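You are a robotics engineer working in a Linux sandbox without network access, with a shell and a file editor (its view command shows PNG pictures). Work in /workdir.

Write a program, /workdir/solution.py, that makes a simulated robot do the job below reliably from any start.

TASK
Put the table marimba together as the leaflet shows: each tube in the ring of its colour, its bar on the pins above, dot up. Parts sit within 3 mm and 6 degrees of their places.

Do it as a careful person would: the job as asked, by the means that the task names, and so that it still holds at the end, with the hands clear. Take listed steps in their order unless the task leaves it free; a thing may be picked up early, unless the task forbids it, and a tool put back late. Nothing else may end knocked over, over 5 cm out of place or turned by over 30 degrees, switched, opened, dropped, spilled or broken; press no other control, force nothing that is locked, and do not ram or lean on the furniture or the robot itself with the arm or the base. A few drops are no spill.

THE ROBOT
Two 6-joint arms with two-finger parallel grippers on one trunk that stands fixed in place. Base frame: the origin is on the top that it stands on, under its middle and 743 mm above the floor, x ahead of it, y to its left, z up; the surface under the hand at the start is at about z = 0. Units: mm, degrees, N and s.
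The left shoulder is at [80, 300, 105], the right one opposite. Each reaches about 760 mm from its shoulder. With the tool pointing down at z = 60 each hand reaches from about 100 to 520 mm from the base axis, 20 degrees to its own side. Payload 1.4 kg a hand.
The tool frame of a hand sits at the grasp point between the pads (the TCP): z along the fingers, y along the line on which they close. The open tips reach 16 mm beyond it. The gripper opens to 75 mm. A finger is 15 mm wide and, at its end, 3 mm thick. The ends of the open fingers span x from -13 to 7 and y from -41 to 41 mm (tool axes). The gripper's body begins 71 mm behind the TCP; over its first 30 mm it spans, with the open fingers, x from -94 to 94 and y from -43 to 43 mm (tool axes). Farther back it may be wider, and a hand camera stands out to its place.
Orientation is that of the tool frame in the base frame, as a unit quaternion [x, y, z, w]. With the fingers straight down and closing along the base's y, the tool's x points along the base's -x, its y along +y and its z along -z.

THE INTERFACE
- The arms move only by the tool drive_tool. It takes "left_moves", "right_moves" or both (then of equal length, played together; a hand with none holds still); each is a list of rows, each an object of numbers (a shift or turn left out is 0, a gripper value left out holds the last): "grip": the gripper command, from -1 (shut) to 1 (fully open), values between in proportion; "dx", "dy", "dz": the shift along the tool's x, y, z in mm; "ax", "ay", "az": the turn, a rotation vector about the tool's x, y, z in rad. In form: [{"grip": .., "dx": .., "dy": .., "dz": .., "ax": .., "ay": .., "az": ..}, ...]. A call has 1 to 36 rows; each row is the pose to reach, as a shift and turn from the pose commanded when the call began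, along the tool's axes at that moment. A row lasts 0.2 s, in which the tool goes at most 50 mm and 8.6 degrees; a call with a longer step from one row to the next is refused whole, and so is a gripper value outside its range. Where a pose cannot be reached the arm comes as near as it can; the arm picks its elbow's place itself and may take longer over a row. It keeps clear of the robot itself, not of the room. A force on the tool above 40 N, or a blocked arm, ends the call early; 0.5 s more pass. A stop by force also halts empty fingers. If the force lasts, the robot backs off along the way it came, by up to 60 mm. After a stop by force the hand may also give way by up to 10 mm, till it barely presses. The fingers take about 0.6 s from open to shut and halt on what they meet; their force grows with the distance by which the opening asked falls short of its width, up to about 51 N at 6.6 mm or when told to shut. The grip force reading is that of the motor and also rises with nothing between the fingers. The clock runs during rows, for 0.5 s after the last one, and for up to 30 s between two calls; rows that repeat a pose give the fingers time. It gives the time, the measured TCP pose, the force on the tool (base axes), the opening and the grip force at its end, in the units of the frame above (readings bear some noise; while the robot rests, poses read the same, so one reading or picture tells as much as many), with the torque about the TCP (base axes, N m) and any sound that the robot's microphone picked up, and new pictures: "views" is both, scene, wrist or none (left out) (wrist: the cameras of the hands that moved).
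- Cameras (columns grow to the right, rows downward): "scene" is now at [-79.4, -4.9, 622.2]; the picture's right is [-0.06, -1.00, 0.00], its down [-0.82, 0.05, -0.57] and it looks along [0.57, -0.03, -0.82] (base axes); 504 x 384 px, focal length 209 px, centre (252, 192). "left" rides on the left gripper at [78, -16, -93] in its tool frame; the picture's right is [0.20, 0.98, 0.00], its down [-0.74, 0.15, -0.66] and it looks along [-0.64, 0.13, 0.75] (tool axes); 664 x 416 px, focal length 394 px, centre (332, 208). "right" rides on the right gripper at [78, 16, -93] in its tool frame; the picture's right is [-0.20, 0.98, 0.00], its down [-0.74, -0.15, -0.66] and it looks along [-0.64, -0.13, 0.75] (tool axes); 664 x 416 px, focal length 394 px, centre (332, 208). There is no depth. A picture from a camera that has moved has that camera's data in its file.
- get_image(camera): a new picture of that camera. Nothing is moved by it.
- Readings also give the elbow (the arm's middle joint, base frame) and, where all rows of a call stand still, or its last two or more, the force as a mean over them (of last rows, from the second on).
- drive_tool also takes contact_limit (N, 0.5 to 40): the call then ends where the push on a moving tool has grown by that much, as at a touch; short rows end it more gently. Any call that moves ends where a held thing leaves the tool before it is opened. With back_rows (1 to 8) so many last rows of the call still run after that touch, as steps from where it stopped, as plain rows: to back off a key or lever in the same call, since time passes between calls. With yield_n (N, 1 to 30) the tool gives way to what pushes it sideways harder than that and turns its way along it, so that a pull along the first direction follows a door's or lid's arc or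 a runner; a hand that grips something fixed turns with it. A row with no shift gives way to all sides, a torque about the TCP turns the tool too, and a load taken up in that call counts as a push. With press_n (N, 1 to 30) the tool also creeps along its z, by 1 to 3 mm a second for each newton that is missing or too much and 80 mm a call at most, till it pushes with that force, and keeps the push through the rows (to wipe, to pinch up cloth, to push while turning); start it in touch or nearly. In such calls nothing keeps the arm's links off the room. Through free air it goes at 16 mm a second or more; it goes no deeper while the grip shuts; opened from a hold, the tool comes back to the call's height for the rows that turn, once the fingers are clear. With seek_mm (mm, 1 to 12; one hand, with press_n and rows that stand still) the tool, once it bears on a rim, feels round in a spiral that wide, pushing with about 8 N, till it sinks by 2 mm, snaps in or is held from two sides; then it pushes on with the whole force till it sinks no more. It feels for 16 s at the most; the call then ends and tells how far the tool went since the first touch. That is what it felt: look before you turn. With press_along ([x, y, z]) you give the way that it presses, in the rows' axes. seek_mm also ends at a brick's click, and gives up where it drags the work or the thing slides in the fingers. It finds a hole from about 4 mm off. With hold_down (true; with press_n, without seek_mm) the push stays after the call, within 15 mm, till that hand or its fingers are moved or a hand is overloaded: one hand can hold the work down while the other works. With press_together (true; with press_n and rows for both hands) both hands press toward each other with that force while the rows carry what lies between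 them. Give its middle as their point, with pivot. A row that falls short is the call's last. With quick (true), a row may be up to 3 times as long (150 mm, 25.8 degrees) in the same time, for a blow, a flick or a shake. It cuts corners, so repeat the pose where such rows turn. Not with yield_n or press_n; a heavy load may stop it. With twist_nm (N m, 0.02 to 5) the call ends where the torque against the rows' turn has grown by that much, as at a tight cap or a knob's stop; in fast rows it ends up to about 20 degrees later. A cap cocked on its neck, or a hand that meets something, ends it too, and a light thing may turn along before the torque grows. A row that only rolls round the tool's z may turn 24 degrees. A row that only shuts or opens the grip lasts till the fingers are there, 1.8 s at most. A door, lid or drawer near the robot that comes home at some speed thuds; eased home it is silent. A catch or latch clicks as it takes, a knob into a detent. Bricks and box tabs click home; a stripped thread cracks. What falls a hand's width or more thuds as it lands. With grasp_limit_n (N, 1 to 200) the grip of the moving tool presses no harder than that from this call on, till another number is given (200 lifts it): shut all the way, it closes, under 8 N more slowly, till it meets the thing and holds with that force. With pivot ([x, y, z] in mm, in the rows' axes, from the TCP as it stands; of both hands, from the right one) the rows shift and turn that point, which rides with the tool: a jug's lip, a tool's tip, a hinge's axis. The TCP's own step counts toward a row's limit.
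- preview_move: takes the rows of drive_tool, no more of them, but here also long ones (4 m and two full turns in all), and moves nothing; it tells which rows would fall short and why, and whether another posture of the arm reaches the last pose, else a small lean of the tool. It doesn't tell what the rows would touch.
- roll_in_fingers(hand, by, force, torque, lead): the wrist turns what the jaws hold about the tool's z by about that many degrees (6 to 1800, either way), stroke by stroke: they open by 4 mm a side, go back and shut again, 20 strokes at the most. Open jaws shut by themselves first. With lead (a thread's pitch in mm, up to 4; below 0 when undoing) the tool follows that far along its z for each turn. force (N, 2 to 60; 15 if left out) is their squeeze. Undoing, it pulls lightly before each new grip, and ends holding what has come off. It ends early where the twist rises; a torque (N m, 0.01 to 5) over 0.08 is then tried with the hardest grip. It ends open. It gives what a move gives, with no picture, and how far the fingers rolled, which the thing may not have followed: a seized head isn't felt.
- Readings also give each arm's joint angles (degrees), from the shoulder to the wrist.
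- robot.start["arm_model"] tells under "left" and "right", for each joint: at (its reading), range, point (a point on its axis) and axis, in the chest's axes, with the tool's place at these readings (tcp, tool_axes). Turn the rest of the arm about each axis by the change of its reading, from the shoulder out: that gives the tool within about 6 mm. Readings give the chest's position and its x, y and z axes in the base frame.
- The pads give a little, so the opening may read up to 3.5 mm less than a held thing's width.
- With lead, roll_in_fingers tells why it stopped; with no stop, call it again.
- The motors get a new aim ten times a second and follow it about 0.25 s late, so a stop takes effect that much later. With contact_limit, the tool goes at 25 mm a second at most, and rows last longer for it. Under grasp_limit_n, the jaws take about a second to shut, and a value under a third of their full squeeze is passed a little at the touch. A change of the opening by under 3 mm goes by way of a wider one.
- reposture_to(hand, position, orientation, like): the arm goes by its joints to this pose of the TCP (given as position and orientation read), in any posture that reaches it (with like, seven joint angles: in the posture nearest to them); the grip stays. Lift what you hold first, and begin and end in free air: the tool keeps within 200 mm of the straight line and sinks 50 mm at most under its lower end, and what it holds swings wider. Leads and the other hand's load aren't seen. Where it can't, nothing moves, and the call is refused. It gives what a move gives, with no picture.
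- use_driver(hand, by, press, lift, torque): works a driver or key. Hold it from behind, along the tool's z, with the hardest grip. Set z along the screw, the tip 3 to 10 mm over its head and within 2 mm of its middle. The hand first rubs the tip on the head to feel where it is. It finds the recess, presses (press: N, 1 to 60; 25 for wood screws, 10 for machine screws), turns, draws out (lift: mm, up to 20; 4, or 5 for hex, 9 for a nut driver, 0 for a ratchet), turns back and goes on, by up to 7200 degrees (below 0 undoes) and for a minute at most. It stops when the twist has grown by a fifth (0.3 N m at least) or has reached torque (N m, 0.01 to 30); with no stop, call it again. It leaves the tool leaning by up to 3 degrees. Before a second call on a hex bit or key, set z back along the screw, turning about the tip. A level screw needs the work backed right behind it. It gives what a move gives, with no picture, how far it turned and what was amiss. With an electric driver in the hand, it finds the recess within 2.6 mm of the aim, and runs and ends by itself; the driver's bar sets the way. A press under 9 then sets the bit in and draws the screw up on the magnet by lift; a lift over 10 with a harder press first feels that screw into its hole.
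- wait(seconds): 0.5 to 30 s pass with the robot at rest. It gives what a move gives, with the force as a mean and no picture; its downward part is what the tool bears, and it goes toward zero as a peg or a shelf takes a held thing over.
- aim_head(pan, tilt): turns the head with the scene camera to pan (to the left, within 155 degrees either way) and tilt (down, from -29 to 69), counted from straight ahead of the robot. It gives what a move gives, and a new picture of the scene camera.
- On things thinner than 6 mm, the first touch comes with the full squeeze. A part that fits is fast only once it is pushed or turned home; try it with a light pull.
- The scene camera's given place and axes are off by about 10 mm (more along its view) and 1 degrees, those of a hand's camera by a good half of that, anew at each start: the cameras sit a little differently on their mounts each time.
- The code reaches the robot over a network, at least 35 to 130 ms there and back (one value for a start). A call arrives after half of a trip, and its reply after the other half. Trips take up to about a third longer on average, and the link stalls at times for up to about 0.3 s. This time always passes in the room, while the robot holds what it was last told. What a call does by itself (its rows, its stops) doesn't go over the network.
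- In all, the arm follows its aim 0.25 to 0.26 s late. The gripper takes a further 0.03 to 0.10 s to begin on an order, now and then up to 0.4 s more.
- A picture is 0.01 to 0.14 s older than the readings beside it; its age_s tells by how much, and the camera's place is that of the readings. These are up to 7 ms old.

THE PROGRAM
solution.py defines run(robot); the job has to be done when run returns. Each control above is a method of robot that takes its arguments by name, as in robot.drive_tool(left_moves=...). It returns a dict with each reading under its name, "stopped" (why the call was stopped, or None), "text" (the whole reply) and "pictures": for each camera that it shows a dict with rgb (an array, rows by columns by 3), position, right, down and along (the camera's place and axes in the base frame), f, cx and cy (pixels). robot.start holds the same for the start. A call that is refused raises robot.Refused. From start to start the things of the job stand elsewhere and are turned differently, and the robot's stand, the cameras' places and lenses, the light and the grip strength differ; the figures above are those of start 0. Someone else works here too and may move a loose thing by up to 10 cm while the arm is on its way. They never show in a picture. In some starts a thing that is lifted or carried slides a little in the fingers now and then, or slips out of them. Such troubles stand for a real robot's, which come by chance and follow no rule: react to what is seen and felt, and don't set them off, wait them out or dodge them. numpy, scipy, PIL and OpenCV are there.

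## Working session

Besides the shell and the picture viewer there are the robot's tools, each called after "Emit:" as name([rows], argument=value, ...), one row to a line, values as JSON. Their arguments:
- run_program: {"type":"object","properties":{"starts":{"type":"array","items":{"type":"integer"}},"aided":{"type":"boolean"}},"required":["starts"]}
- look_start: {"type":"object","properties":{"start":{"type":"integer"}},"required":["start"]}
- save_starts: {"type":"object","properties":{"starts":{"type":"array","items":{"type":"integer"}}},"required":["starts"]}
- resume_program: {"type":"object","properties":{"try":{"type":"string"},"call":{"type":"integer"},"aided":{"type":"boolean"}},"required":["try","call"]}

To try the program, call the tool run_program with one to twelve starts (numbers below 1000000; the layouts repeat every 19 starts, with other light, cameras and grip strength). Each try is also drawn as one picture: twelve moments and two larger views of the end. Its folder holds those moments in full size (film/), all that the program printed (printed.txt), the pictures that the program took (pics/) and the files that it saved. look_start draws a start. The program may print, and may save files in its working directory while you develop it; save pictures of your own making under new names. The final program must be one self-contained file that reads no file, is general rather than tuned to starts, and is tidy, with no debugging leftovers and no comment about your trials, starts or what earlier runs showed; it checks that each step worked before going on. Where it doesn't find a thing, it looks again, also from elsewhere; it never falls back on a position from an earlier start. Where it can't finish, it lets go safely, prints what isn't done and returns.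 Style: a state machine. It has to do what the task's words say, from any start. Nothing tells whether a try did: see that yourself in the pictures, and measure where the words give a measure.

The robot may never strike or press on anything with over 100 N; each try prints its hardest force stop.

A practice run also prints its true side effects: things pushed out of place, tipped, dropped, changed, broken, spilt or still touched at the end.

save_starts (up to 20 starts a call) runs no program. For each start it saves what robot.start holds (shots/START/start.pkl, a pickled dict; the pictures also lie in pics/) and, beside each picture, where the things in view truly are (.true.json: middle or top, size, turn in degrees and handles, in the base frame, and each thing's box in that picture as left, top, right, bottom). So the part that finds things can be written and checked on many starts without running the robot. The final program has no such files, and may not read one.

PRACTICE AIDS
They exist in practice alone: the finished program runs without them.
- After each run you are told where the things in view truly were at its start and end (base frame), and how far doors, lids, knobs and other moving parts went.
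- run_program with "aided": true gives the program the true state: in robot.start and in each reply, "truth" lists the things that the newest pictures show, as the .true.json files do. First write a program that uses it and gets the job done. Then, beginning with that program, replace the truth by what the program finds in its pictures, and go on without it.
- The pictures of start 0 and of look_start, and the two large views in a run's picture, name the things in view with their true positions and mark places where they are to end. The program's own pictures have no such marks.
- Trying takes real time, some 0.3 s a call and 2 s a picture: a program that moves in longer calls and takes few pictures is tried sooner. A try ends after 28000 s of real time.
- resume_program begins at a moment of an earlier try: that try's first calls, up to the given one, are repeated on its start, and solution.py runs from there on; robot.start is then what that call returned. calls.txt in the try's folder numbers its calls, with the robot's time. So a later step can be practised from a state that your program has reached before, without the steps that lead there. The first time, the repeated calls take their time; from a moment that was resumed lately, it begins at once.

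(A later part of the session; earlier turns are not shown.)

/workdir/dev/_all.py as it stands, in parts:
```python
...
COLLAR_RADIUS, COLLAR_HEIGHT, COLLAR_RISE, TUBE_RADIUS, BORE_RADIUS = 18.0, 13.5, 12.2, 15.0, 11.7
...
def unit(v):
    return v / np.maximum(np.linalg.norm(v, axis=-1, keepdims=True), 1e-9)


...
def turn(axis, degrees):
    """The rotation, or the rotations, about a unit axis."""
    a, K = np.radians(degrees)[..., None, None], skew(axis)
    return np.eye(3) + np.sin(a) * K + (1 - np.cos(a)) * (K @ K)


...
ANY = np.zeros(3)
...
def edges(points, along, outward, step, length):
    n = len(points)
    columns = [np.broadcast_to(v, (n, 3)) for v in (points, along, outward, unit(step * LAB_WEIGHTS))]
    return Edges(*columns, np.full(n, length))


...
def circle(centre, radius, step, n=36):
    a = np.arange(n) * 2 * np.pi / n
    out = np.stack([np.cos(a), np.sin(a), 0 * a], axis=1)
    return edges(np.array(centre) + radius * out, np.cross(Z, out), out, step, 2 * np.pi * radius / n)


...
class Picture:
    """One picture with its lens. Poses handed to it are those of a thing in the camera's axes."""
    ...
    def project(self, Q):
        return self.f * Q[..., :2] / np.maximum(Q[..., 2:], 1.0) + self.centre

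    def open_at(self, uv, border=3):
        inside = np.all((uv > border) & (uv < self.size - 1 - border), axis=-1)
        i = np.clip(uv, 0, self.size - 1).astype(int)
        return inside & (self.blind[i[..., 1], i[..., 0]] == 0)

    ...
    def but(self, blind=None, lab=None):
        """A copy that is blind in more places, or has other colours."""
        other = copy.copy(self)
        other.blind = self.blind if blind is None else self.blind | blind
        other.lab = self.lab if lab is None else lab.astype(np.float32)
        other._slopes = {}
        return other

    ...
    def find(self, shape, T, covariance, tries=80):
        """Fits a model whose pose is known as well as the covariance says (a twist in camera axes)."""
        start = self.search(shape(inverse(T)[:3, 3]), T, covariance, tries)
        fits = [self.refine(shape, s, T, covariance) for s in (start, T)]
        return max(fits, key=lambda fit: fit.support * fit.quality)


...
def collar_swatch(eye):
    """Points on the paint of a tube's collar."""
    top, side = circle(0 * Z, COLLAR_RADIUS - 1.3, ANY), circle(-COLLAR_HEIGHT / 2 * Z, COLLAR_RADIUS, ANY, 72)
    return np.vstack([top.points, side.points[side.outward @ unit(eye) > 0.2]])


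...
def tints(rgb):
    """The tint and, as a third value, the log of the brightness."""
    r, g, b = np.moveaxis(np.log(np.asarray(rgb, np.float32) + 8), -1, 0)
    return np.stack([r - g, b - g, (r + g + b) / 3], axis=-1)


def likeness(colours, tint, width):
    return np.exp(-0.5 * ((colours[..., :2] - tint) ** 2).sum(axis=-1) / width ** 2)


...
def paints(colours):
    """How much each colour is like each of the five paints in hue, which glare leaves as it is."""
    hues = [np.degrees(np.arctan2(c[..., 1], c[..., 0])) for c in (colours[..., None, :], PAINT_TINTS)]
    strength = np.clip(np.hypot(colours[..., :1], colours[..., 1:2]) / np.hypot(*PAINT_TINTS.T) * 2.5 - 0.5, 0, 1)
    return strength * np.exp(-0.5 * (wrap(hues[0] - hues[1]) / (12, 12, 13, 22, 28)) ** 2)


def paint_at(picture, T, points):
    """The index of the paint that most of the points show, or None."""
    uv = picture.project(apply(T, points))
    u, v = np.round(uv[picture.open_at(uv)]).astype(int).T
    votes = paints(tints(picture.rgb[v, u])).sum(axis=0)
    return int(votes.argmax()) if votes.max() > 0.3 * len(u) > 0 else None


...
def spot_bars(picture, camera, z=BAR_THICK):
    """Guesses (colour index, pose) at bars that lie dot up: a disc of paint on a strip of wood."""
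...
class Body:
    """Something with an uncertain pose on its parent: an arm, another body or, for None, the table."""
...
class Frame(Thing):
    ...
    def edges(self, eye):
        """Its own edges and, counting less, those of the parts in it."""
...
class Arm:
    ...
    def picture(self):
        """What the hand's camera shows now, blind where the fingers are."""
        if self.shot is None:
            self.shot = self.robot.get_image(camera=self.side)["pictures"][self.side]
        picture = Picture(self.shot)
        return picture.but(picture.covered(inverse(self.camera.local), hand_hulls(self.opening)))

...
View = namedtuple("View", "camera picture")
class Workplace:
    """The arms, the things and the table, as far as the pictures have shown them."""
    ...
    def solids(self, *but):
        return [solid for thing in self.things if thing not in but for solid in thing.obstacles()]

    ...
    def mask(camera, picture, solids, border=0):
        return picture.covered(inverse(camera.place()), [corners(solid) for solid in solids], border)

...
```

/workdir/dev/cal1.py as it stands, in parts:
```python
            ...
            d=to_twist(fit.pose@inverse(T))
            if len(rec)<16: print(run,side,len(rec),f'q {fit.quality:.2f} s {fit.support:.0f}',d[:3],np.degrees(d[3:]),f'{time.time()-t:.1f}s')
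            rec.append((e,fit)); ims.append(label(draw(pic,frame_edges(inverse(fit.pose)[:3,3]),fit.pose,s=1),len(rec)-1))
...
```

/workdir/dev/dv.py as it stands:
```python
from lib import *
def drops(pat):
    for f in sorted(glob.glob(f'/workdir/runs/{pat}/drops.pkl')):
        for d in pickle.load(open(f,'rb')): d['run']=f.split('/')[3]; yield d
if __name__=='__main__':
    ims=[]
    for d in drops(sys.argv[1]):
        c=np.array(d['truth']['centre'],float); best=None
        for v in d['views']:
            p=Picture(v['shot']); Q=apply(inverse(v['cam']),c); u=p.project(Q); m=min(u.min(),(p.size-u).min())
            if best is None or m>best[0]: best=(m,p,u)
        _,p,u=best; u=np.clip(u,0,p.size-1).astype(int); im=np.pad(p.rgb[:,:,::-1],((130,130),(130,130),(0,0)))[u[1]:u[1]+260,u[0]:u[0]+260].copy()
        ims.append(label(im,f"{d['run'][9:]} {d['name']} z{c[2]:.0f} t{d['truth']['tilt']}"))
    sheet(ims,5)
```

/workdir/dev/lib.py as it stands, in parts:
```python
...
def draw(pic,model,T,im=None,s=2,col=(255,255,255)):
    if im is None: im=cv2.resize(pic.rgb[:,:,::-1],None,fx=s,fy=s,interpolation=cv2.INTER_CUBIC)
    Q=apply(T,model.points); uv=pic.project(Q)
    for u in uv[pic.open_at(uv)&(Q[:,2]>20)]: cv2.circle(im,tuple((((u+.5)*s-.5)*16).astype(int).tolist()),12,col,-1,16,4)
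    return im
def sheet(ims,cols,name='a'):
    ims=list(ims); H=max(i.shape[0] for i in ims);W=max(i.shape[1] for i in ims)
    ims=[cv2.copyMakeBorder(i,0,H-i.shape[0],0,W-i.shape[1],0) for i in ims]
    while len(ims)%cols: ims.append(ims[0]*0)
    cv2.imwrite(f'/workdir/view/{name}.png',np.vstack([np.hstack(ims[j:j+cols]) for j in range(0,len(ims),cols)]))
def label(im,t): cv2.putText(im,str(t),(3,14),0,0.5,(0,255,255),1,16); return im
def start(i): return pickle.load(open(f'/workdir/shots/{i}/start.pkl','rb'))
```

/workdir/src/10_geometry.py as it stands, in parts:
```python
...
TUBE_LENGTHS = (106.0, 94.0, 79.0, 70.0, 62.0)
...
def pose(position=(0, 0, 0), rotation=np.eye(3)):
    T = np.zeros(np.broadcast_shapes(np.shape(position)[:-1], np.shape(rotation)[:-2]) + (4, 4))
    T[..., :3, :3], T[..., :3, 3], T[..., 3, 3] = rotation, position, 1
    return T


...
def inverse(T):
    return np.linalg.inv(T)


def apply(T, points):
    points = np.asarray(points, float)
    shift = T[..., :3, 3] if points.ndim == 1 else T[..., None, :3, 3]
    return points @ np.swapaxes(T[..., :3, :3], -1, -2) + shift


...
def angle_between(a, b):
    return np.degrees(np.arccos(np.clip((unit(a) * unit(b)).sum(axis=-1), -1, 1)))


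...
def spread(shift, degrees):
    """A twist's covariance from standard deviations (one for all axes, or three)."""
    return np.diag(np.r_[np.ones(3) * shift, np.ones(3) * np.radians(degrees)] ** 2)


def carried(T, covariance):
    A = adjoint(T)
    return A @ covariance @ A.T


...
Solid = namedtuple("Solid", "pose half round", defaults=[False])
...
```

Emit:
run_program(starts=[13,18,9,6], aided=true)

```text
start 13: the program ran to its end; ended at 692 s after 181 calls; force stops 0; side effects: none; picture: runs/028_start13/film.png
truly, at the start (base frame, mm): marimba frame middle [247.0, 30.0, 81.0], turned -9.0 degrees; red-collared tube middle [365.0, 400.0, 53.0], turned 86.0 degrees; red-dotted bar middle [535.0, -109.0, 8.0], turned 115.0 degrees; orange-collared tube middle [425.0, -266.0, 47.0], turned -131.0 degrees; orange-dotted bar middle [330.0, 210.0, 8.0], turned -78.0 degrees; yellow-collared tube middle [220.0, 337.0, 40.0], turned -40.0 degrees; yellow-dotted bar middle [228.0, -559.0, 8.0], turned 59.0 degrees; green-collared tube middle [289.0, 336.0, 35.0], turned 23.0 degrees; green-dotted bar middle [239.0, -240.0, 8.0], turned -7.0 degrees; blue-dotted bar middle [240.0, 491.0, 8.0], turned -57.0 degrees; leaflet middle [602.0, 269.0, 133.0], turned -99.0 degrees; beeswax tin lid middle [660.0, -240.0, 27.0], turned -90.0 degrees; beeswax tin middle [660.0, -240.0, 15.0], turned -90.0 degrees; marimba mallet middle [640.0, -420.0, 11.0], turned -86.0 degrees
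truly, at the end (base frame, mm): marimba frame middle [247.0, 30.0, 81.0], turned -9.0 degrees; red-collared tube middle [128.0, 78.0, 149.0], turned 49.0 degrees; red-dotted bar middle [267.0, 16.0, 149.0], turned 170.0 degrees; orange-collared tube middle [153.0, 23.0, 141.0], turned -91.0 degrees; orange-dotted bar middle [265.0, 93.0, 166.0], turned -145.0 degrees; yellow-collared tube middle [289.0, 132.0, 17.0], turned 31.0 degrees; yellow-dotted bar middle [413.0, -348.0, 8.0], turned 107.0 degrees; green-collared tube middle [407.0, 320.0, 16.0], turned -67.0 degrees; green-dotted bar middle [291.0, -187.0, 8.0], turned -2.0 degrees; blue-collared tube middle [351.0, 26.0, 143.0], turned 174.0 degrees; blue-dotted bar middle [424.0, 275.0, 26.0], turned -133.0 degrees; leaflet middle [602.0, 269.0, 133.0], turned -99.0 degrees
not found: red tube, red bar

start 18: the program ran to its end; ended at 616 s after 174 calls; force stops 0; side effects: none; picture: runs/028_start18/film.png
truly, at the start (base frame, mm): marimba frame middle [320.0, -10.0, 81.0], turned -2.0 degrees; red-collared tube middle [265.0, 365.0, 53.0], turned -106.0 degrees; red-dotted bar middle [387.0, -203.0, 8.0], turned 110.0 degrees; orange-collared tube middle [377.0, -449.0, 47.0], turned 74.0 degrees; orange-dotted bar middle [173.0, 183.0, 8.0], turned 113.0 degrees; yellow-collared tube middle [346.0, 402.0, 40.0], turned 73.0 degrees; yellow-dotted bar middle [233.0, -365.0, 8.0], turned 104.0 degrees; green-collared tube middle [452.0, 464.0, 35.0], turned -80.0 degrees; green-dotted bar middle [292.0, -523.0, 8.0], turned -87.0 degrees; blue-collared tube middle [253.0, -192.0, 31.0], turned -23.0 degrees; blue-dotted bar middle [433.0, 252.0, 8.0], turned -80.0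 degrees; leaflet middle [654.0, 297.0, 133.0], turned -89.0 degrees; beeswax tin lid middle [660.0, -240.0, 27.0], turned -90.0 degrees; beeswax tin middle [660.0, -240.0, 15.0], turned -90.0 degrees; marimba mallet middle [640.0, -420.0, 11.0], turned -86.0 degrees; marimba mallet middle [640.0, -470.0, 11.0], turned -95.0 degrees
truly, at the end (base frame, mm): marimba frame middle [320.0, -10.0, 81.0], turned -2.0 degrees; red-dotted bar middle [175.0, -157.0, 8.0], turned 75.0 degrees; orange-collared tube middle [363.0, -293.0, 17.0], turned -139.0 degrees; orange-dotted bar middle [310.0, 221.0, 8.0], turned 153.0 degrees; yellow-collared tube middle [400.0, 100.0, 17.0], turned -57.0 degrees; yellow-dotted bar middle [206.0, -137.0, 17.0], turned -105.0 degrees; green-collared tube middle [391.0, -11.0, 147.0], turned -160.0 degrees; green-dotted bar middle [462.0, -290.0, 8.0], turned -37.0 degrees; blue-dotted bar middle [409.0, 20.0, 156.0], turned -151.0 degrees; leaflet middle [654.0, 297.0, 133.0], turned -89.0 degrees

start 9: the program ran to its end; ended at 542 s after 147 calls; force stops 0; side effects: none; picture: runs/028_start9/film.png
truly, at the start (base frame, mm): marimba frame middle [251.0, 77.0, 81.0], turned 175.0 degrees; red-dotted bar middle [377.0, -227.0, 8.0], turned 79.0 degrees; orange-collared tube middle [143.0, -86.0, 47.0], turned -134.0 degrees; orange-dotted bar middle [242.0, 222.0, 8.0], turned -97.0 degrees; yellow-collared tube middle [121.0, 524.0, 40.0], turned -112.0 degrees; yellow-dotted bar middle [342.0, -351.0, 8.0], turned -107.0 degrees; green-dotted bar middle [190.0, -367.0, 8.0], turned -3.0 degrees; blue-collared tube middle [379.0, -473.0, 31.0], turned -62.0 degrees; blue-dotted bar middle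 [269.0, 335.0, 8.0], turned 61.0 degrees; leaflet middle [602.0, 420.0, 133.0], turned -99.0 degrees; beeswax tin lid middle [610.0, -190.0, 27.0], turned -90.0 degrees; beeswax tin middle [610.0, -190.0, 15.0], turned -90.0 degrees; marimba mallet middle [590.0, -370.0, 11.0], turned -86.0 degrees; marimba mallet middle [590.0, -420.0, 11.0], turned -95.0 degrees
truly, at the end (base frame, mm): marimba frame middle [251.0, 77.0, 81.0], turned 175.0 degrees; red-collared tube middle [363.0, 68.0, 85.0], turned 13.0 degrees; red-dotted bar middle [447.0, -48.0, 8.0], turned 137.0 degrees; orange-collared tube middle [337.0, 71.0, 150.0], turned -151.0 degrees; orange-dotted bar middle [242.0, 222.0, 8.0], turned -97.0 degrees; yellow-collared tube middle [405.0, 338.0, 17.0], turned -117.0 degrees; yellow-dotted bar middle [342.0, -351.0, 8.0], turned -107.0 degrees; green-collared tube middle [172.0, 83.0, 140.0], turned 81.0 degrees; green-dotted bar middle [190.0, -367.0, 8.0], turned -3.0 degrees; blue-collared tube middle [495.0, -308.0, 17.0], turned 126.0 degrees; blue-dotted bar middle [269.0, 335.0, 8.0], turned 61.0 degrees; leaflet middle [602.0, 420.0, 133.0], turned -99.0 degrees
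the frame is not where it was
the frame is not where it was
the left arm has no clear way

start 6: the program ran to its end; ended at 596 s after 168 calls; force stops 0; side effects: mb bar blue was dropped, not set down; mb bar green was dropped, not set down; mb bar orange was dropped, not set down; picture: runs/028_start6/film.png
truly, at the start (base frame, mm): marimba frame middle [329.0, 47.0, 81.0], turned 177.0 degrees; red-collared tube middle [95.0, 151.0, 53.0], turned 128.0 degrees; red-dotted bar middle [298.0, -287.0, 8.0], turned 102.0 degrees; orange-collared tube middle [496.0, -119.0, 47.0], turned 76.0 degrees; orange-dotted bar middle [273.0, 201.0, 8.0], turned -88.0 degrees; yellow-collared tube middle [164.0, 428.0, 40.0], turned 80.0 degrees; yellow-dotted bar middle [254.0, -393.0, 8.0], turned -90.0 degrees; green-collared tube middle [532.0, 194.0, 35.0], turned -152.0 degrees; green-dotted bar middle [258.0, -151.0, 8.0], turned 1.0 degrees; blue-collared tube middle [358.0, -105.0, 31.0], turned 92.0 degrees; blue-dotted bar middle [269.0, 332.0, 8.0], turned 70.0 degrees; beeswax tin lid middle [660.0, -240.0, 27.0], turned -90.0 degrees; leaflet middle [685.0, 334.0, 133.0], turned -86.0 degrees; beeswax tin middle [660.0, -240.0, 15.0], turned -90.0 degrees; marimba mallet middle [640.0, -420.0, 11.0], turned -86.0 degrees; marimba mallet middle [640.0, -470.0, 11.0], turned -95.0 degrees
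truly, at the end (base frame, mm): marimba frame middle [329.0, 47.0, 81.0], turned 177.0 degrees; red-collared tube middle [440.0, 41.0, 85.0], turned 141.0 degrees; red-dotted bar middle [599.0, -198.0, 19.0], turned 103.0 degrees; orange-collared tube middle [476.0, -421.0, 17.0], turned -69.0 degrees; orange-dotted bar middle [379.0, 193.0, 8.0], turned -52.0 degrees; yellow-collared tube middle [311.0, 29.0, 145.0], turned -53.0 degrees; yellow-dotted bar middle [351.0, -319.0, 8.0], turned -64.0 degrees; green-collared tube middle [511.0, 152.0, 35.0], turned -171.0 degrees; green-dotted bar middle [306.0, -187.0, 18.0], turned 93.0 degrees; blue-collared tube middle [183.0, -77.0, 17.0], turned -31.0 degrees; blue-dotted bar middle [299.0, 213.0, 16.0], turned 3.0 degrees; leaflet middle [685.0, 334.0, 133.0], turned -86.0 degrees
```

```bash
cd /workdir/dev; grep -n "def sheet" -A8 lib.py; python dv.py '028*'; python - <<'E'
from dv import *
for i,d in enumerate(drops('02[38]*')): print(i,d['run'][:3],d['run'][9:],d['name'],np.round(d['truth']['centre']),'tilt',d['truth']['tilt'], 'from z',d['origin'][2].round())
print(d['truth'])
E
```

```text
11:def sheet(ims,cols,name='a'):
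12-    ims=list(ims); H=max(i.shape[0] for i in ims);W=max(i.shape[1] for i in ims)
13-    ims=[cv2.copyMakeBorder(i,0,H-i.shape[0],0,W-i.shape[1],0) for i in ims]
14-    while len(ims)%cols: ims.append(ims[0]*0)
15-    cv2.imwrite(f'/workdir/view/{name}.png',np.vstack([np.hstack(ims[j:j+cols]) for j in range(0,len(ims),cols)]))
16-def label(im,t): cv2.putText(im,str(t),(3,14),0,0.5,(0,255,255),1,16); return im
17-def start(i): return pickle.load(open(f'/workdir/shots/{i}/start.pkl','rb'))
0 023 12 red tube [219. 166. 140.] tilt 90 from z 287.0
1 023 12 orange tube [187.  51.  32.] tilt 109 from z 264.0
2 023 12 yellow tube [532. 165.  17.] tilt 87 from z 255.0
3 023 12 green tube [284.  39.  17.] tilt 87 from z 200.0
4 023 12 blue tube [ 323. -115.   17.] tilt 86 from z 210.0
5 023 12 red bar [177. 154. 163.] tilt 9 from z 198.0
6 023 13 red tube [ -54.   45. -723.] tilt 88 from z 298.0
7 023 13 green tube [346. 431.  17.] tilt 87 from z 170.0
8 023 13 red bar [470. -81.   8.] tilt 0 from z 225.0
9 028 13 red tube [133.  74. 149.] tilt 79 from z 295.0
10 028 13 orange tube [153.  23. 141.] tilt 88 from z 262.0
11 028 13 yellow tube [289. 132.  17.] tilt 87 from z 240.0
12 028 13 green tube [407. 319.  17.] tilt 87 from z 165.0
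13 028 13 blue tube [350.  26. 143.] tilt 54 from z 229.0
14 028 13 red bar [269.  15. 149.] tilt 0 from z 286.0
15 028 13 orange bar [265.  93. 166.] tilt 10 from z 237.0
16 028 13 yellow bar [ 413. -348.    8.] tilt 0 from z 144.0
17 028 13 green bar [ 291. -187.    8.] tilt 0 from z 164.0
18 028 13 blue bar [424. 275.  26.] tilt 16 from z 177.0
19 028 18 red tube [409. 174.  17.] tilt 88 from z 267.0
20 028 18 orange tube [ 363. -293.   17.] tilt 88 from z 193.0
21 028 18 yellow tube [400. 100.  17.] tilt 87 from z 265.0
22 028 18 green tube [398. -12. 148.] tilt 73 from z 247.0
23 028 18 red bar [ 175. -156.    8.] tilt 180 from z 214.0
24 028 18 orange bar [310. 221.   8.] tilt 0 from z 252.0
25 028 18 yellow bar [ 206. -137.   17.] tilt 41 from z 212.0
26 028 18 green bar [ 462. -290.    8.] tilt 0 from z 170.0
27 028 18 blue bar [409.  20. 156.] tilt 27 from z 213.0
28 028 6 orange tube [486. -76.  17.] tilt 88 from z 237.0
29 028 6 yellow tube [311.  29. 145.] tilt 65 from z 243.0
30 028 6 green tube [511. 152.  35.] tilt 0 from z 242.0
31 028 6 blue tube [183. -77.  17.] tilt 86 from z 298.0
32 028 6 red bar [ 599. -198.   19.] tilt 56 from z 211.0
33 028 6 orange bar [380. 193.   8.] tilt 0 from z 249.0
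34 028 6 yellow bar [ 351. -319.    8.] tilt 0 from z 155.0
35 028 6 green bar [ 306. -187.   18.] tilt 90 from z 254.0
36 028 6 blue bar [299. 213.  16.] tilt 7 from z 196.0
37 028 9 orange tube [337.  71. 150.] tilt 64 from z 262.0
38 028 9 yellow tube [405. 338.  17.] tilt 87 from z 220.0
39 028 9 green tube [172.  83. 140.] tilt 90 from z 261.0
40 028 9 blue tube [ 460. -274.   25.] tilt 65 from z 163.0
41 028 9 red bar [447. -48.   8.] tilt 0 from z 213.0
{'name': 'red-dotted bar', 'centre': [447.0, -48.0, 8.0], 'size': [36.0, 190.0, 15.0], 'yaw': 137.0, 'tilt': 0, 'foot_top_z': [0.0, 15.0]}
```

View /workdir/view/a.png

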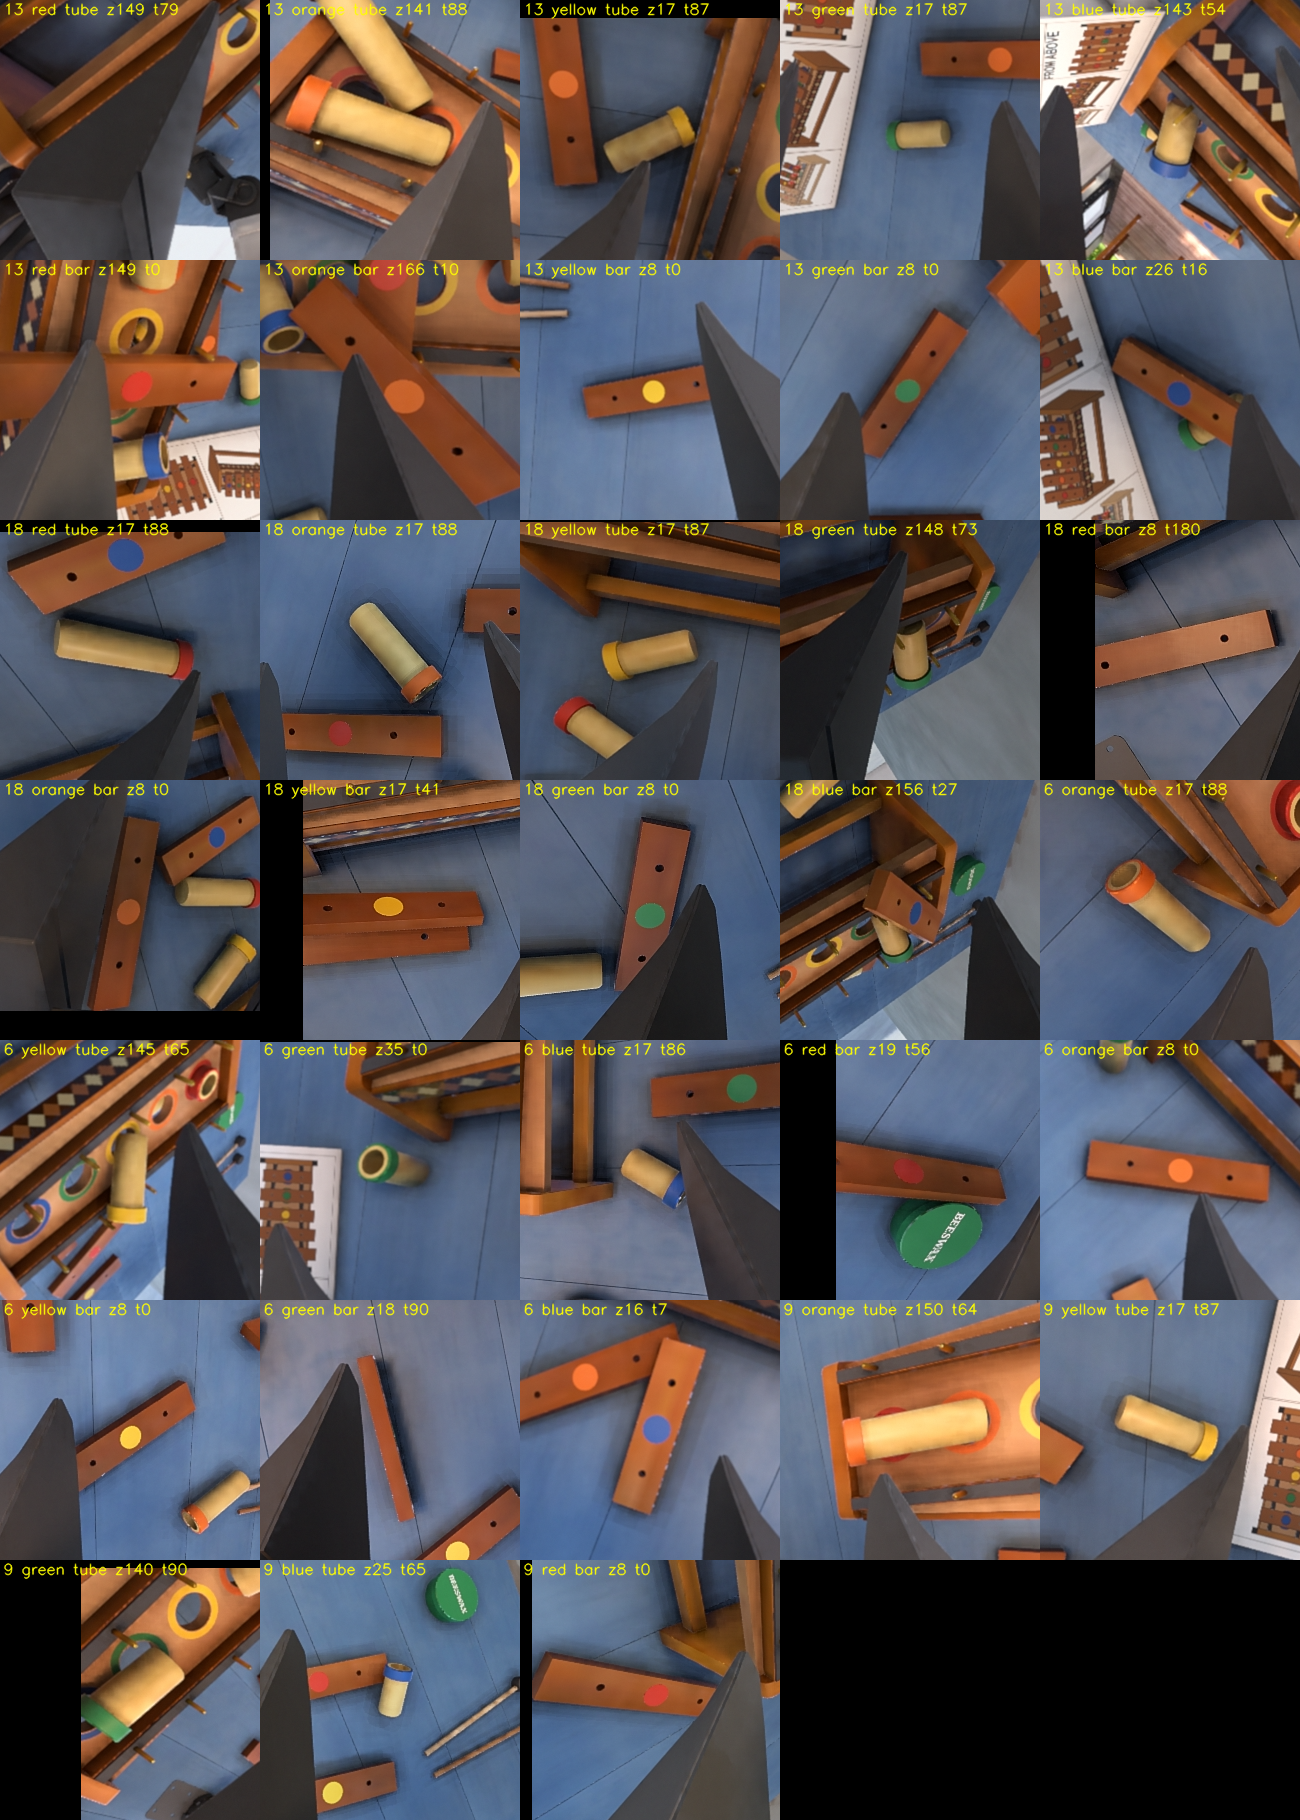

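```bash
cd /workdir/dev; cat lib.py | sed -n 1,10p; sed -n 43,72p ../src/10_geometry.py; sed -n 85,116p ../src/10_geometry.py; cat > d4.py <<'E'
from dv import *
def scene(d,v):
    """A workplace holding what was known in that view."""
    w=Workplace(type('R',(),dict(start=start(13)))); cam=Body(w.belief,None,v['cam'],spread(0.7,0.15))
    for th in w.things:
        T=v['known'].get(th.name)
        if T is not None and not (th is not w.frame and np.allclose(T[:3,:3],np.eye(3),atol=1e-9)): th.local=T; th.found=True
    p=Picture(v['shot']); p.blind=v['blind']; part=next(t for t in w.parts if t.name==d['name']); part.found=False; part.last_seen=pose(d['origin'])
    w.fences=[Solid(*s) for s in d['fences']]
    return w,View(cam,p),part
def middle(part,T): return apply(T,(0,0,-(TUBE_LENGTHS[part.index] if isinstance(part,Tube) else 15)/2))
def shown(d,v):
    p=Picture(v['shot']); p.blind=v['blind']; c=np.array(d['truth']['centre'],float); Q=apply(inverse(v['cam']),c+circle(0*Z,22,ANY,8).points)
    return p.open_at(p.project(Q)).mean()*(Q[0,2]>0)
if __name__=='__main__':
  for n,d in enumerate(drops('02[38]*')):
    if 'bar' not in d['name']: continue
    out=[]
    for v in d['views']:
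        w,view,part=scene(d,v); res=[]; t=time.time()
        for z in (15,30,160):
            for i,G in spot_bars(view.picture,v['cam'],z):
                if i!=part.index: continue
                T=inverse(v['cam'])@G; C=carried(T,spread((4,4,12),(18,12,5)))
                f=view.picture.find(part.edges,T,C); P=v['cam']@f.pose
                res.append((f.quality,f.support,np.linalg.norm(middle(part,P)-d['truth']['centre']),angle_between(P[:3,2],Z)))
        b=max(res,key=lambda r:r[0]**3*r[1],default=None)
        out.append(f'vis{shown(d,v):.1f} '+('-' if b is None else 'q%.2f s%.0f e%.0f t%.0f'%b))
    print(n,d['name'],'z',d['truth']['centre'][2],'t',d['truth']['tilt'],'|',' | '.join(out))
E
python d4.py
```

```text
import glob,pickle,json,sys,time,os
_src=''.join(open(f).read() for f in sorted(glob.glob('/workdir/src/*.py')))
if os.environ.get('OLD'): _src=open(glob.glob(f"/workdir/runs/{os.environ['OLD']}*")[0]+'/solution.py').read().split('import pickle as _pk')[0]
exec(compile(_src,'/workdir/dev/_all.py','exec'),globals()); open('/workdir/dev/_all.py','w').write(_src)
np.set_printoptions(linewidth=200,suppress=True,precision=2)
def draw(pic,model,T,im=None,s=2,col=(255,255,255)):
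    if im is None: im=cv2.resize(pic.rgb[:,:,::-1],None,fx=s,fy=s,interpolation=cv2.INTER_CUBIC)
    Q=apply(T,model.points); uv=pic.project(Q)
    for u in uv[pic.open_at(uv)&(Q[:,2]>20)]: cv2.circle(im,tuple((((u+.5)*s-.5)*16).astype(int).tolist()),12,col,-1,16,4)
    return im
def turn(axis, degrees):
    """The rotation, or the rotations, about a unit axis."""
    a, K = np.radians(degrees)[..., None, None], skew(axis)
    return np.eye(3) + np.sin(a) * K + (1 - np.cos(a)) * (K @ K)


def pose(position=(0, 0, 0), rotation=np.eye(3)):
    T = np.zeros(np.broadcast_shapes(np.shape(position)[:-1], np.shape(rotation)[:-2]) + (4, 4))
    T[..., :3, :3], T[..., :3, 3], T[..., 3, 3] = rotation, position, 1
    return T


def turned(axis, degrees):
    return pose(rotation=turn(axis, degrees))


def flat_pose(x, y, z, yaw=0.0):
    return pose(np.stack(np.broadcast_arrays(x, y, z), axis=-1), turn(Z, yaw))


def inverse(T):
    return np.linalg.inv(T)


def apply(T, points):
    points = np.asarray(points, float)
    shift = T[..., :3, 3] if points.ndim == 1 else T[..., None, :3, 3]
    return points @ np.swapaxes(T[..., :3, :3], -1, -2) + shift


def screw_matrix(spin):
    a, K = max(np.linalg.norm(spin), 1e-4), skew(spin)
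    return np.eye(3) + (1 - np.cos(a)) / a ** 2 * K + (a - np.sin(a)) / a ** 3 * (K @ K)


def from_twist(twist):
    """The pose that a screw motion (shift in mm, turn in rad) leads to."""
    return pose(screw_matrix(twist[3:]) @ twist[:3], Rotation.from_rotvec(twist[3:]).as_matrix())


def to_twist(T):
    spin = Rotation.from_matrix(T[:3, :3]).as_rotvec()
    return np.r_[np.linalg.solve(screw_matrix(spin), T[:3, 3]), spin]


def adjoint(T):
    """Carries a twist from the axes of T to those in which T is given."""
    A = np.zeros((6, 6))
    A[:3, :3] = A[3:, 3:] = T[:3, :3]
    A[:3, 3:] = skew(T[:3, 3]) @ T[:3, :3]
    return A


def spread(shift, degrees):
    """A twist's covariance from standard deviations (one for all axes, or three)."""
    return np.diag(np.r_[np.ones(3) * shift, np.ones(3) * np.radians(degrees)] ** 2)


def carried(T, covariance):
    A = adjoint(T)
    return A @ covariance @ A.T

5 red bar z 163.0 t 9 | vis0.0 - | vis1.0 q0.92 s111 e7 t8 | vis1.0 q0.88 s57 e17 t10
8 red bar z 8.0 t 0 | vis1.0 q1.00 s75 e5 t9 | vis1.0 q1.00 s71 e5 t1 | vis0.9 q1.00 s54 e11 t2
14 red bar z 149.0 t 0 | vis0.8 q0.39 s36 e7 t4 | vis0.9 q0.87 s110 e8 t0 | vis1.0 q0.96 s65 e9 t3
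15 orange bar z 166.0 t 10 | vis0.1 q0.56 s26 e196 t16 | vis1.0 q0.81 s97 e7 t5 | vis0.5 q0.50 s42 e42 t10
16 yellow bar z 8.0 t 0 | vis1.0 q0.99 s76 e4 t0 | vis0.9 q1.00 s73 e4 t1 | vis1.0 q1.00 s60 e11 t4
17 green bar z 8.0 t 0 | vis1.0 q1.00 s70 e6 t0 | vis0.9 q0.84 s63 e6 t1 | vis1.0 q1.00 s92 e7 t1
18 blue bar z 26.0 t 16 | vis1.0 q1.00 s67 e11 t15 | vis1.0 q1.00 s63 e9 t15 | vis1.0 q1.00 s73 e10 t18
23 red bar z 8.0 t 180 | vis1.0 - | vis0.6 - | vis0.8 -
24 orange bar z 8.0 t 0 | vis1.0 q1.00 s75 e4 t4 | vis1.0 q1.00 s95 e4 t2 | vis1.0 q1.00 s49 e6 t1
25 yellow bar z 17.0 t 41 | vis0.0 - | vis1.0 q0.97 s77 e3 t41 | vis0.9 q0.99 s75 e2 t41
26 green bar z 8.0 t 0 | vis0.9 q0.99 s68 e2 t1 | vis1.0 q1.00 s108 e2 t2 | vis1.0 q1.00 s98 e3 t0
27 blue bar z 156.0 t 27 | vis1.0 - | vis1.0 q0.95 s56 e3 t25 | vis1.0 q0.43 s28 e4 t22
32 red bar z 19.0 t 56 | vis0.0 q0.50 s35 e383 t12 | vis1.0 q1.00 s75 e7 t56 | vis1.0 q1.00 s86 e6 t55
33 orange bar z 8.0 t 0 | vis1.0 q0.93 s77 e8 t7 | vis1.0 q1.00 s86 e8 t5 | vis0.8 q1.00 s80 e8 t1
34 yellow bar z 8.0 t 0 | vis1.0 q1.00 s62 e6 t1 | vis1.0 q1.00 s62 e6 t1 | vis1.0 q0.99 s82 e7 t4
35 green bar z 18.0 t 90 | vis0.8 - | vis1.0 - | vis1.0 -
36 blue bar z 16.0 t 7 | vis1.0 q0.99 s87 e6 t9 | vis0.9 q1.00 s79 e9 t6 | vis1.0 q1.00 s83 e9 t6
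41 red bar z 8.0 t 0 | vis1.0 q1.00 s75 e3 t1 | vis1.0 q1.00 s105 e3 t1 | vis1.0 q1.00 s69 e9 t5
```

```bash
cd /workdir/dev; cat > d5.py <<'E'
from d4 import *
BAMBOO_TINT=np.array([0.14,-0.45])
def sample(picture,values,Q):
    uv=picture.project(Q).astype(np.float32)
    return cv2.remap(values,uv,None,cv2.INTER_LINEAR)
def spot_tumbled_tubes(picture,camera,i,rng):
    """Guesses at a tube that lies or leans anywhere: a strip of bamboo with the paint at one end."""
    colours=tints(cv2.GaussianBlur(picture.rgb,(0,0),1.0)); eye=camera[:3,3]; length=TUBE_LENGTHS[i]
    bamboo=likeness(colours,BAMBOO_TINT,0.16)*(picture.blind==0)
    paint=paints(colours)[...,i]*(1-bamboo)*(picture.blind==0)
    maps=np.dstack([bamboo,paint]).astype(np.float32)
    zs=np.linspace(4-length,-20,6); probes=[((0,y,z),w/6,0) for z in zs for y,w in ((-19,-.5),(-11,.35),(0,.3),(11,.35),(19,-.5))]
    probes+=[((x,0,-length-9),-0.1,0) for x in (-10,10)]
    probes+=[(turn(Z,a)@(COLLAR_RADIUS,0,-7),-0.05,0.12) for a in (-60,-30,0,30,60)]+[((0,y,-7),0,-0.1) for y in (-23,23)]
    points=np.array([p[0] for p in probes],float)+length/2*Z; weights=np.array([p[1:] for p in probes])
    def poses(state):
        ray=np.c_[(state[:,:2]-picture.centre)/picture.f,np.ones(len(state))]@camera[:3,:3].T
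        middle=eye+ray*((state[:,2]-eye[2])/np.minimum(ray[:,2],-0.2))[:,None]
        axis=(turn(Z,state[:,3])@turn(Y,state[:,4]))[...,0]
        side=unit(np.cross(axis,eye-middle))
        return pose(middle,np.stack([np.cross(side,axis),side,axis],axis=-1))
    thick=cv2.GaussianBlur(bamboo.astype(np.float32),(0,0),9)
    v,u=np.nonzero((thick>=cv2.dilate(thick,np.ones((31,31),np.uint8)))&(thick>0.35))
    for k in np.argsort(-thick[v,u])[:6]:
      for height in (25,145):
        state=np.array([(u[k],v[k],height,yaw,0) for yaw in range(0,360,12)],float)
        for size in 0.7**np.arange(8):
            state=(state[:,None]+size*rng.normal(size=(len(state),40,5))*(20,20,10,14,20)).reshape(-1,5)
            score=(sample(picture,maps,apply(inverse(camera)@poses(state),points))*weights).sum(axis=(1,2))
            state=state[np.argsort(-score)[:20]]
        if score.max()>0.5: yield score.max(),poses(state)[0]@pose(length/2*Z)
if __name__=='__main__':
  rng=np.random.default_rng(0); ims=[]
  for n,d in enumerate(drops('02[38]*')):
    if 'tube' not in d['name']: continue
    out=[]
    for v in d['views']:
        w,view,part=scene(d,v); res=[]; t=time.time()
        pic=view.picture.but(w.mask(*view,w.solids(w.frame)))
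        for sc,G in spot_tumbled_tubes(pic,v['cam'],part.index,rng):
            T=inverse(v['cam'])@G; M=G@pose(-TUBE_LENGTHS[part.index]/2*Z); C=carried(inverse(v['cam'])@M,spread((14,4,5),(6,15,1)))
            f=view.picture.find(part.edges,T,C); P=v['cam']@f.pose
            if paint_at(view.picture,f.pose,collar_swatch(inverse(f.pose)[:3,3]))==part.index:
                res.append((f.quality,f.support,np.linalg.norm(middle(part,P)-d['truth']['centre']),angle_between(P[:3,2],Z),sc,f.pose))
        b=max(res,key=lambda r:r[0]**3*r[1],default=None)
        out.append(f'v{shown(d,v):.1f} '+('-' if b is None else 'q%.2f s%.0f e%.0f t%.0f c%.2f'%b[:5]))
    print(n,d['name'][:6],'z',d['truth']['centre'][2],'t',d['truth']['tilt'],'|',' | '.join(out),f'{time.time()-t:.1f}s')
E
python d5.py
```

```text
0 red tu z 140.0 t 90 | v0.6 q0.37 s16 e157 t74 c1.08 | v0.5 - | v0.0 - 0.2s
1 orange z 32.0 t 109 | v1.0 q0.62 s21 e331 t42 c0.75 | v0.9 q0.68 s20 e17 t128 c1.44 | v1.0 q0.55 s13 e19 t140 c1.38 0.8s
2 yellow z 17.0 t 87 | v1.0 q0.50 s9 e18 t118 c1.38 | v1.0 q0.51 s11 e8 t118 c1.39 | v1.0 q0.45 s27 e212 t75 c0.51 1.5s
3 green  z 17.0 t 87 | v0.5 q0.43 s26 e167 t37 c0.56 | v1.0 q0.56 s19 e10 t98 c0.87 | v0.8 q0.66 s21 e23 t96 c1.33 1.8s
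4 blue t z 17.0 t 86 | v0.0 q0.53 s13 e330 t130 c0.67 | v1.0 q0.94 s28 e12 t79 c1.49 | v1.0 q0.83 s33 e3 t88 c1.48 0.6s
6 red tu z -723.0 t 88 | v0.8 - | v0.0 - | v0.0 - 0.1s
7 green  z 17.0 t 87 | v1.0 q0.85 s41 e12 t90 c1.51 | v1.0 q0.96 s37 e8 t80 c1.55 | v1.0 q0.98 s38 e6 t84 c1.51 0.5s
9 red tu z 149.0 t 79 | v0.0 - | v1.0 q0.95 s47 e9 t78 c0.89 | v0.8 q0.97 s116 e11 t79 c1.12 0.9s
10 orange z 141.0 t 88 | v0.6 q0.70 s18 e203 t108 c0.86 | v0.9 q0.84 s69 e11 t89 c1.36 | v1.0 q0.96 s64 e13 t88 c1.27 1.0s
11 yellow z 17.0 t 87 | v1.0 q0.98 s35 e12 t86 c1.33 | v1.0 q0.99 s48 e11 t86 c1.26 | v1.0 q1.00 s44 e12 t90 c1.25 0.5s
12 green  z 17.0 t 87 | v1.0 q0.96 s27 e11 t83 c1.51 | v1.0 q0.96 s37 e8 t83 c1.53 | v1.0 q0.97 s40 e9 t84 c1.54 0.4s
13 blue t z 143.0 t 54 | v1.0 - | v1.0 q0.87 s78 e9 t55 c1.41 | v1.0 q0.45 s16 e20 t74 c1.21 1.2s
19 red tu z 17.0 t 88 | v0.0 - | v1.0 q0.98 s52 e3 t88 c1.45 | v1.0 q0.98 s38 e4 t86 c1.37 0.7s
20 orange z 17.0 t 88 | v1.0 q0.62 s28 e4 t122 c1.39 | v1.0 q0.99 s51 e3 t89 c1.36 | v1.0 q0.84 s68 e2 t89 c1.44 0.5s
21 yellow z 17.0 t 87 | v1.0 q0.73 s30 e10 t84 c1.43 | v1.0 q1.00 s35 e2 t89 c1.41 | v1.0 q0.99 s39 e4 t89 c1.27 0.8s
22 green  z 148.0 t 73 | v0.9 q0.81 s21 e36 t62 c1.22 | v1.0 q0.63 s50 e7 t83 c1.32 | v1.0 q0.98 s42 e3 t70 c1.32 0.6s
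28 orange z 17.0 t 88 | v1.0 q0.93 s43 e5 t93 c1.19 | v0.6 q0.24 s13 e27 t124 c0.71 | v1.0 q0.66 s47 e22 t94 c1.28 0.5s
29 yellow z 145.0 t 65 | v1.0 q0.93 s38 e6 t65 c0.93 | v0.8 q0.73 s32 e7 t74 c0.90 | v1.0 q0.56 s25 e8 t136 c1.12 0.5s
30 green  z 35.0 t 0 | v1.0 q0.71 s43 e13 t7 c1.35 | v1.0 q0.91 s46 e15 t4 c1.28 | v1.0 - 1.0s
31 blue t z 17.0 t 86 | v1.0 q1.00 s28 e7 t90 c1.20 | v1.0 q0.97 s65 e7 t87 c1.26 | v0.6 q0.48 s9 e127 t86 c0.72 0.4s
37 orange z 150.0 t 64 | v1.0 q0.55 s26 e154 t125 c0.78 | v1.0 q0.51 s10 e130 t154 c1.12 | v1.0 q0.75 s9 e96 t155 c1.08 0.7s
38 yellow z 17.0 t 87 | v1.0 q1.00 s50 e5 t87 c1.48 | v1.0 q0.99 s43 e4 t87 c1.38 | v1.0 q0.99 s33 e6 t87 c1.52 0.6s
39 green  z 140.0 t 90 | v0.0 - | v0.9 q0.49 s21 e8 t122 c1.08 | v1.0 q0.98 s47 e2 t90 c1.00 0.9s
40 blue t z 25.0 t 65 | v1.0 q0.44 s9 e48 t133 c1.08 | v1.0 q0.89 s22 e19 t77 c1.23 | v1.0 q0.32 s9 e23 t136 c1.12 0.5s
```

```bash
cd /workdir/dev; cat > d6.py <<'E'
from d5 import *
ims=[]; D=list(drops('02[38]*')); rng=np.random.default_rng(0)
for n in map(int,sys.argv[1:]):
    d=D[n]
    for v in d['views']:
        if shown(d,v)<0.55: continue
        w,view,part=scene(d,v); pic=view.picture.but(w.mask(*view,w.solids(w.frame))); p=view.picture
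        u=np.clip(p.project(apply(inverse(v['cam']),np.array(d['truth']['centre'],float))),0,p.size-1).astype(int)
        G=list(spot_tumbled_tubes(pic,v['cam'],part.index,rng)); im=p.rgb[:,:,::-1].copy()
        for sc,g in G:
            T=inverse(v['cam'])@g; im=draw(p,part.edges(inverse(T)[:3,3]),T,im,1)
        b=likeness(tints(p.rgb),BAMBOO_TINT,0.16); m=np.dstack([b*0,b,paints(tints(p.rgb))[...,part.index]*(1-b)])*255
        crop=lambda im: np.pad(im,((90,90),(90,90),(0,0)))[u[1]:u[1]+180,u[0]:u[0]+180]
        ims.append(label(np.vstack([crop(im),crop(m.astype(np.uint8))]).copy(),n))
sheet(ims,8)
E
python d6.py 1 2 3 37 40 29
```

```text
(no output)
```

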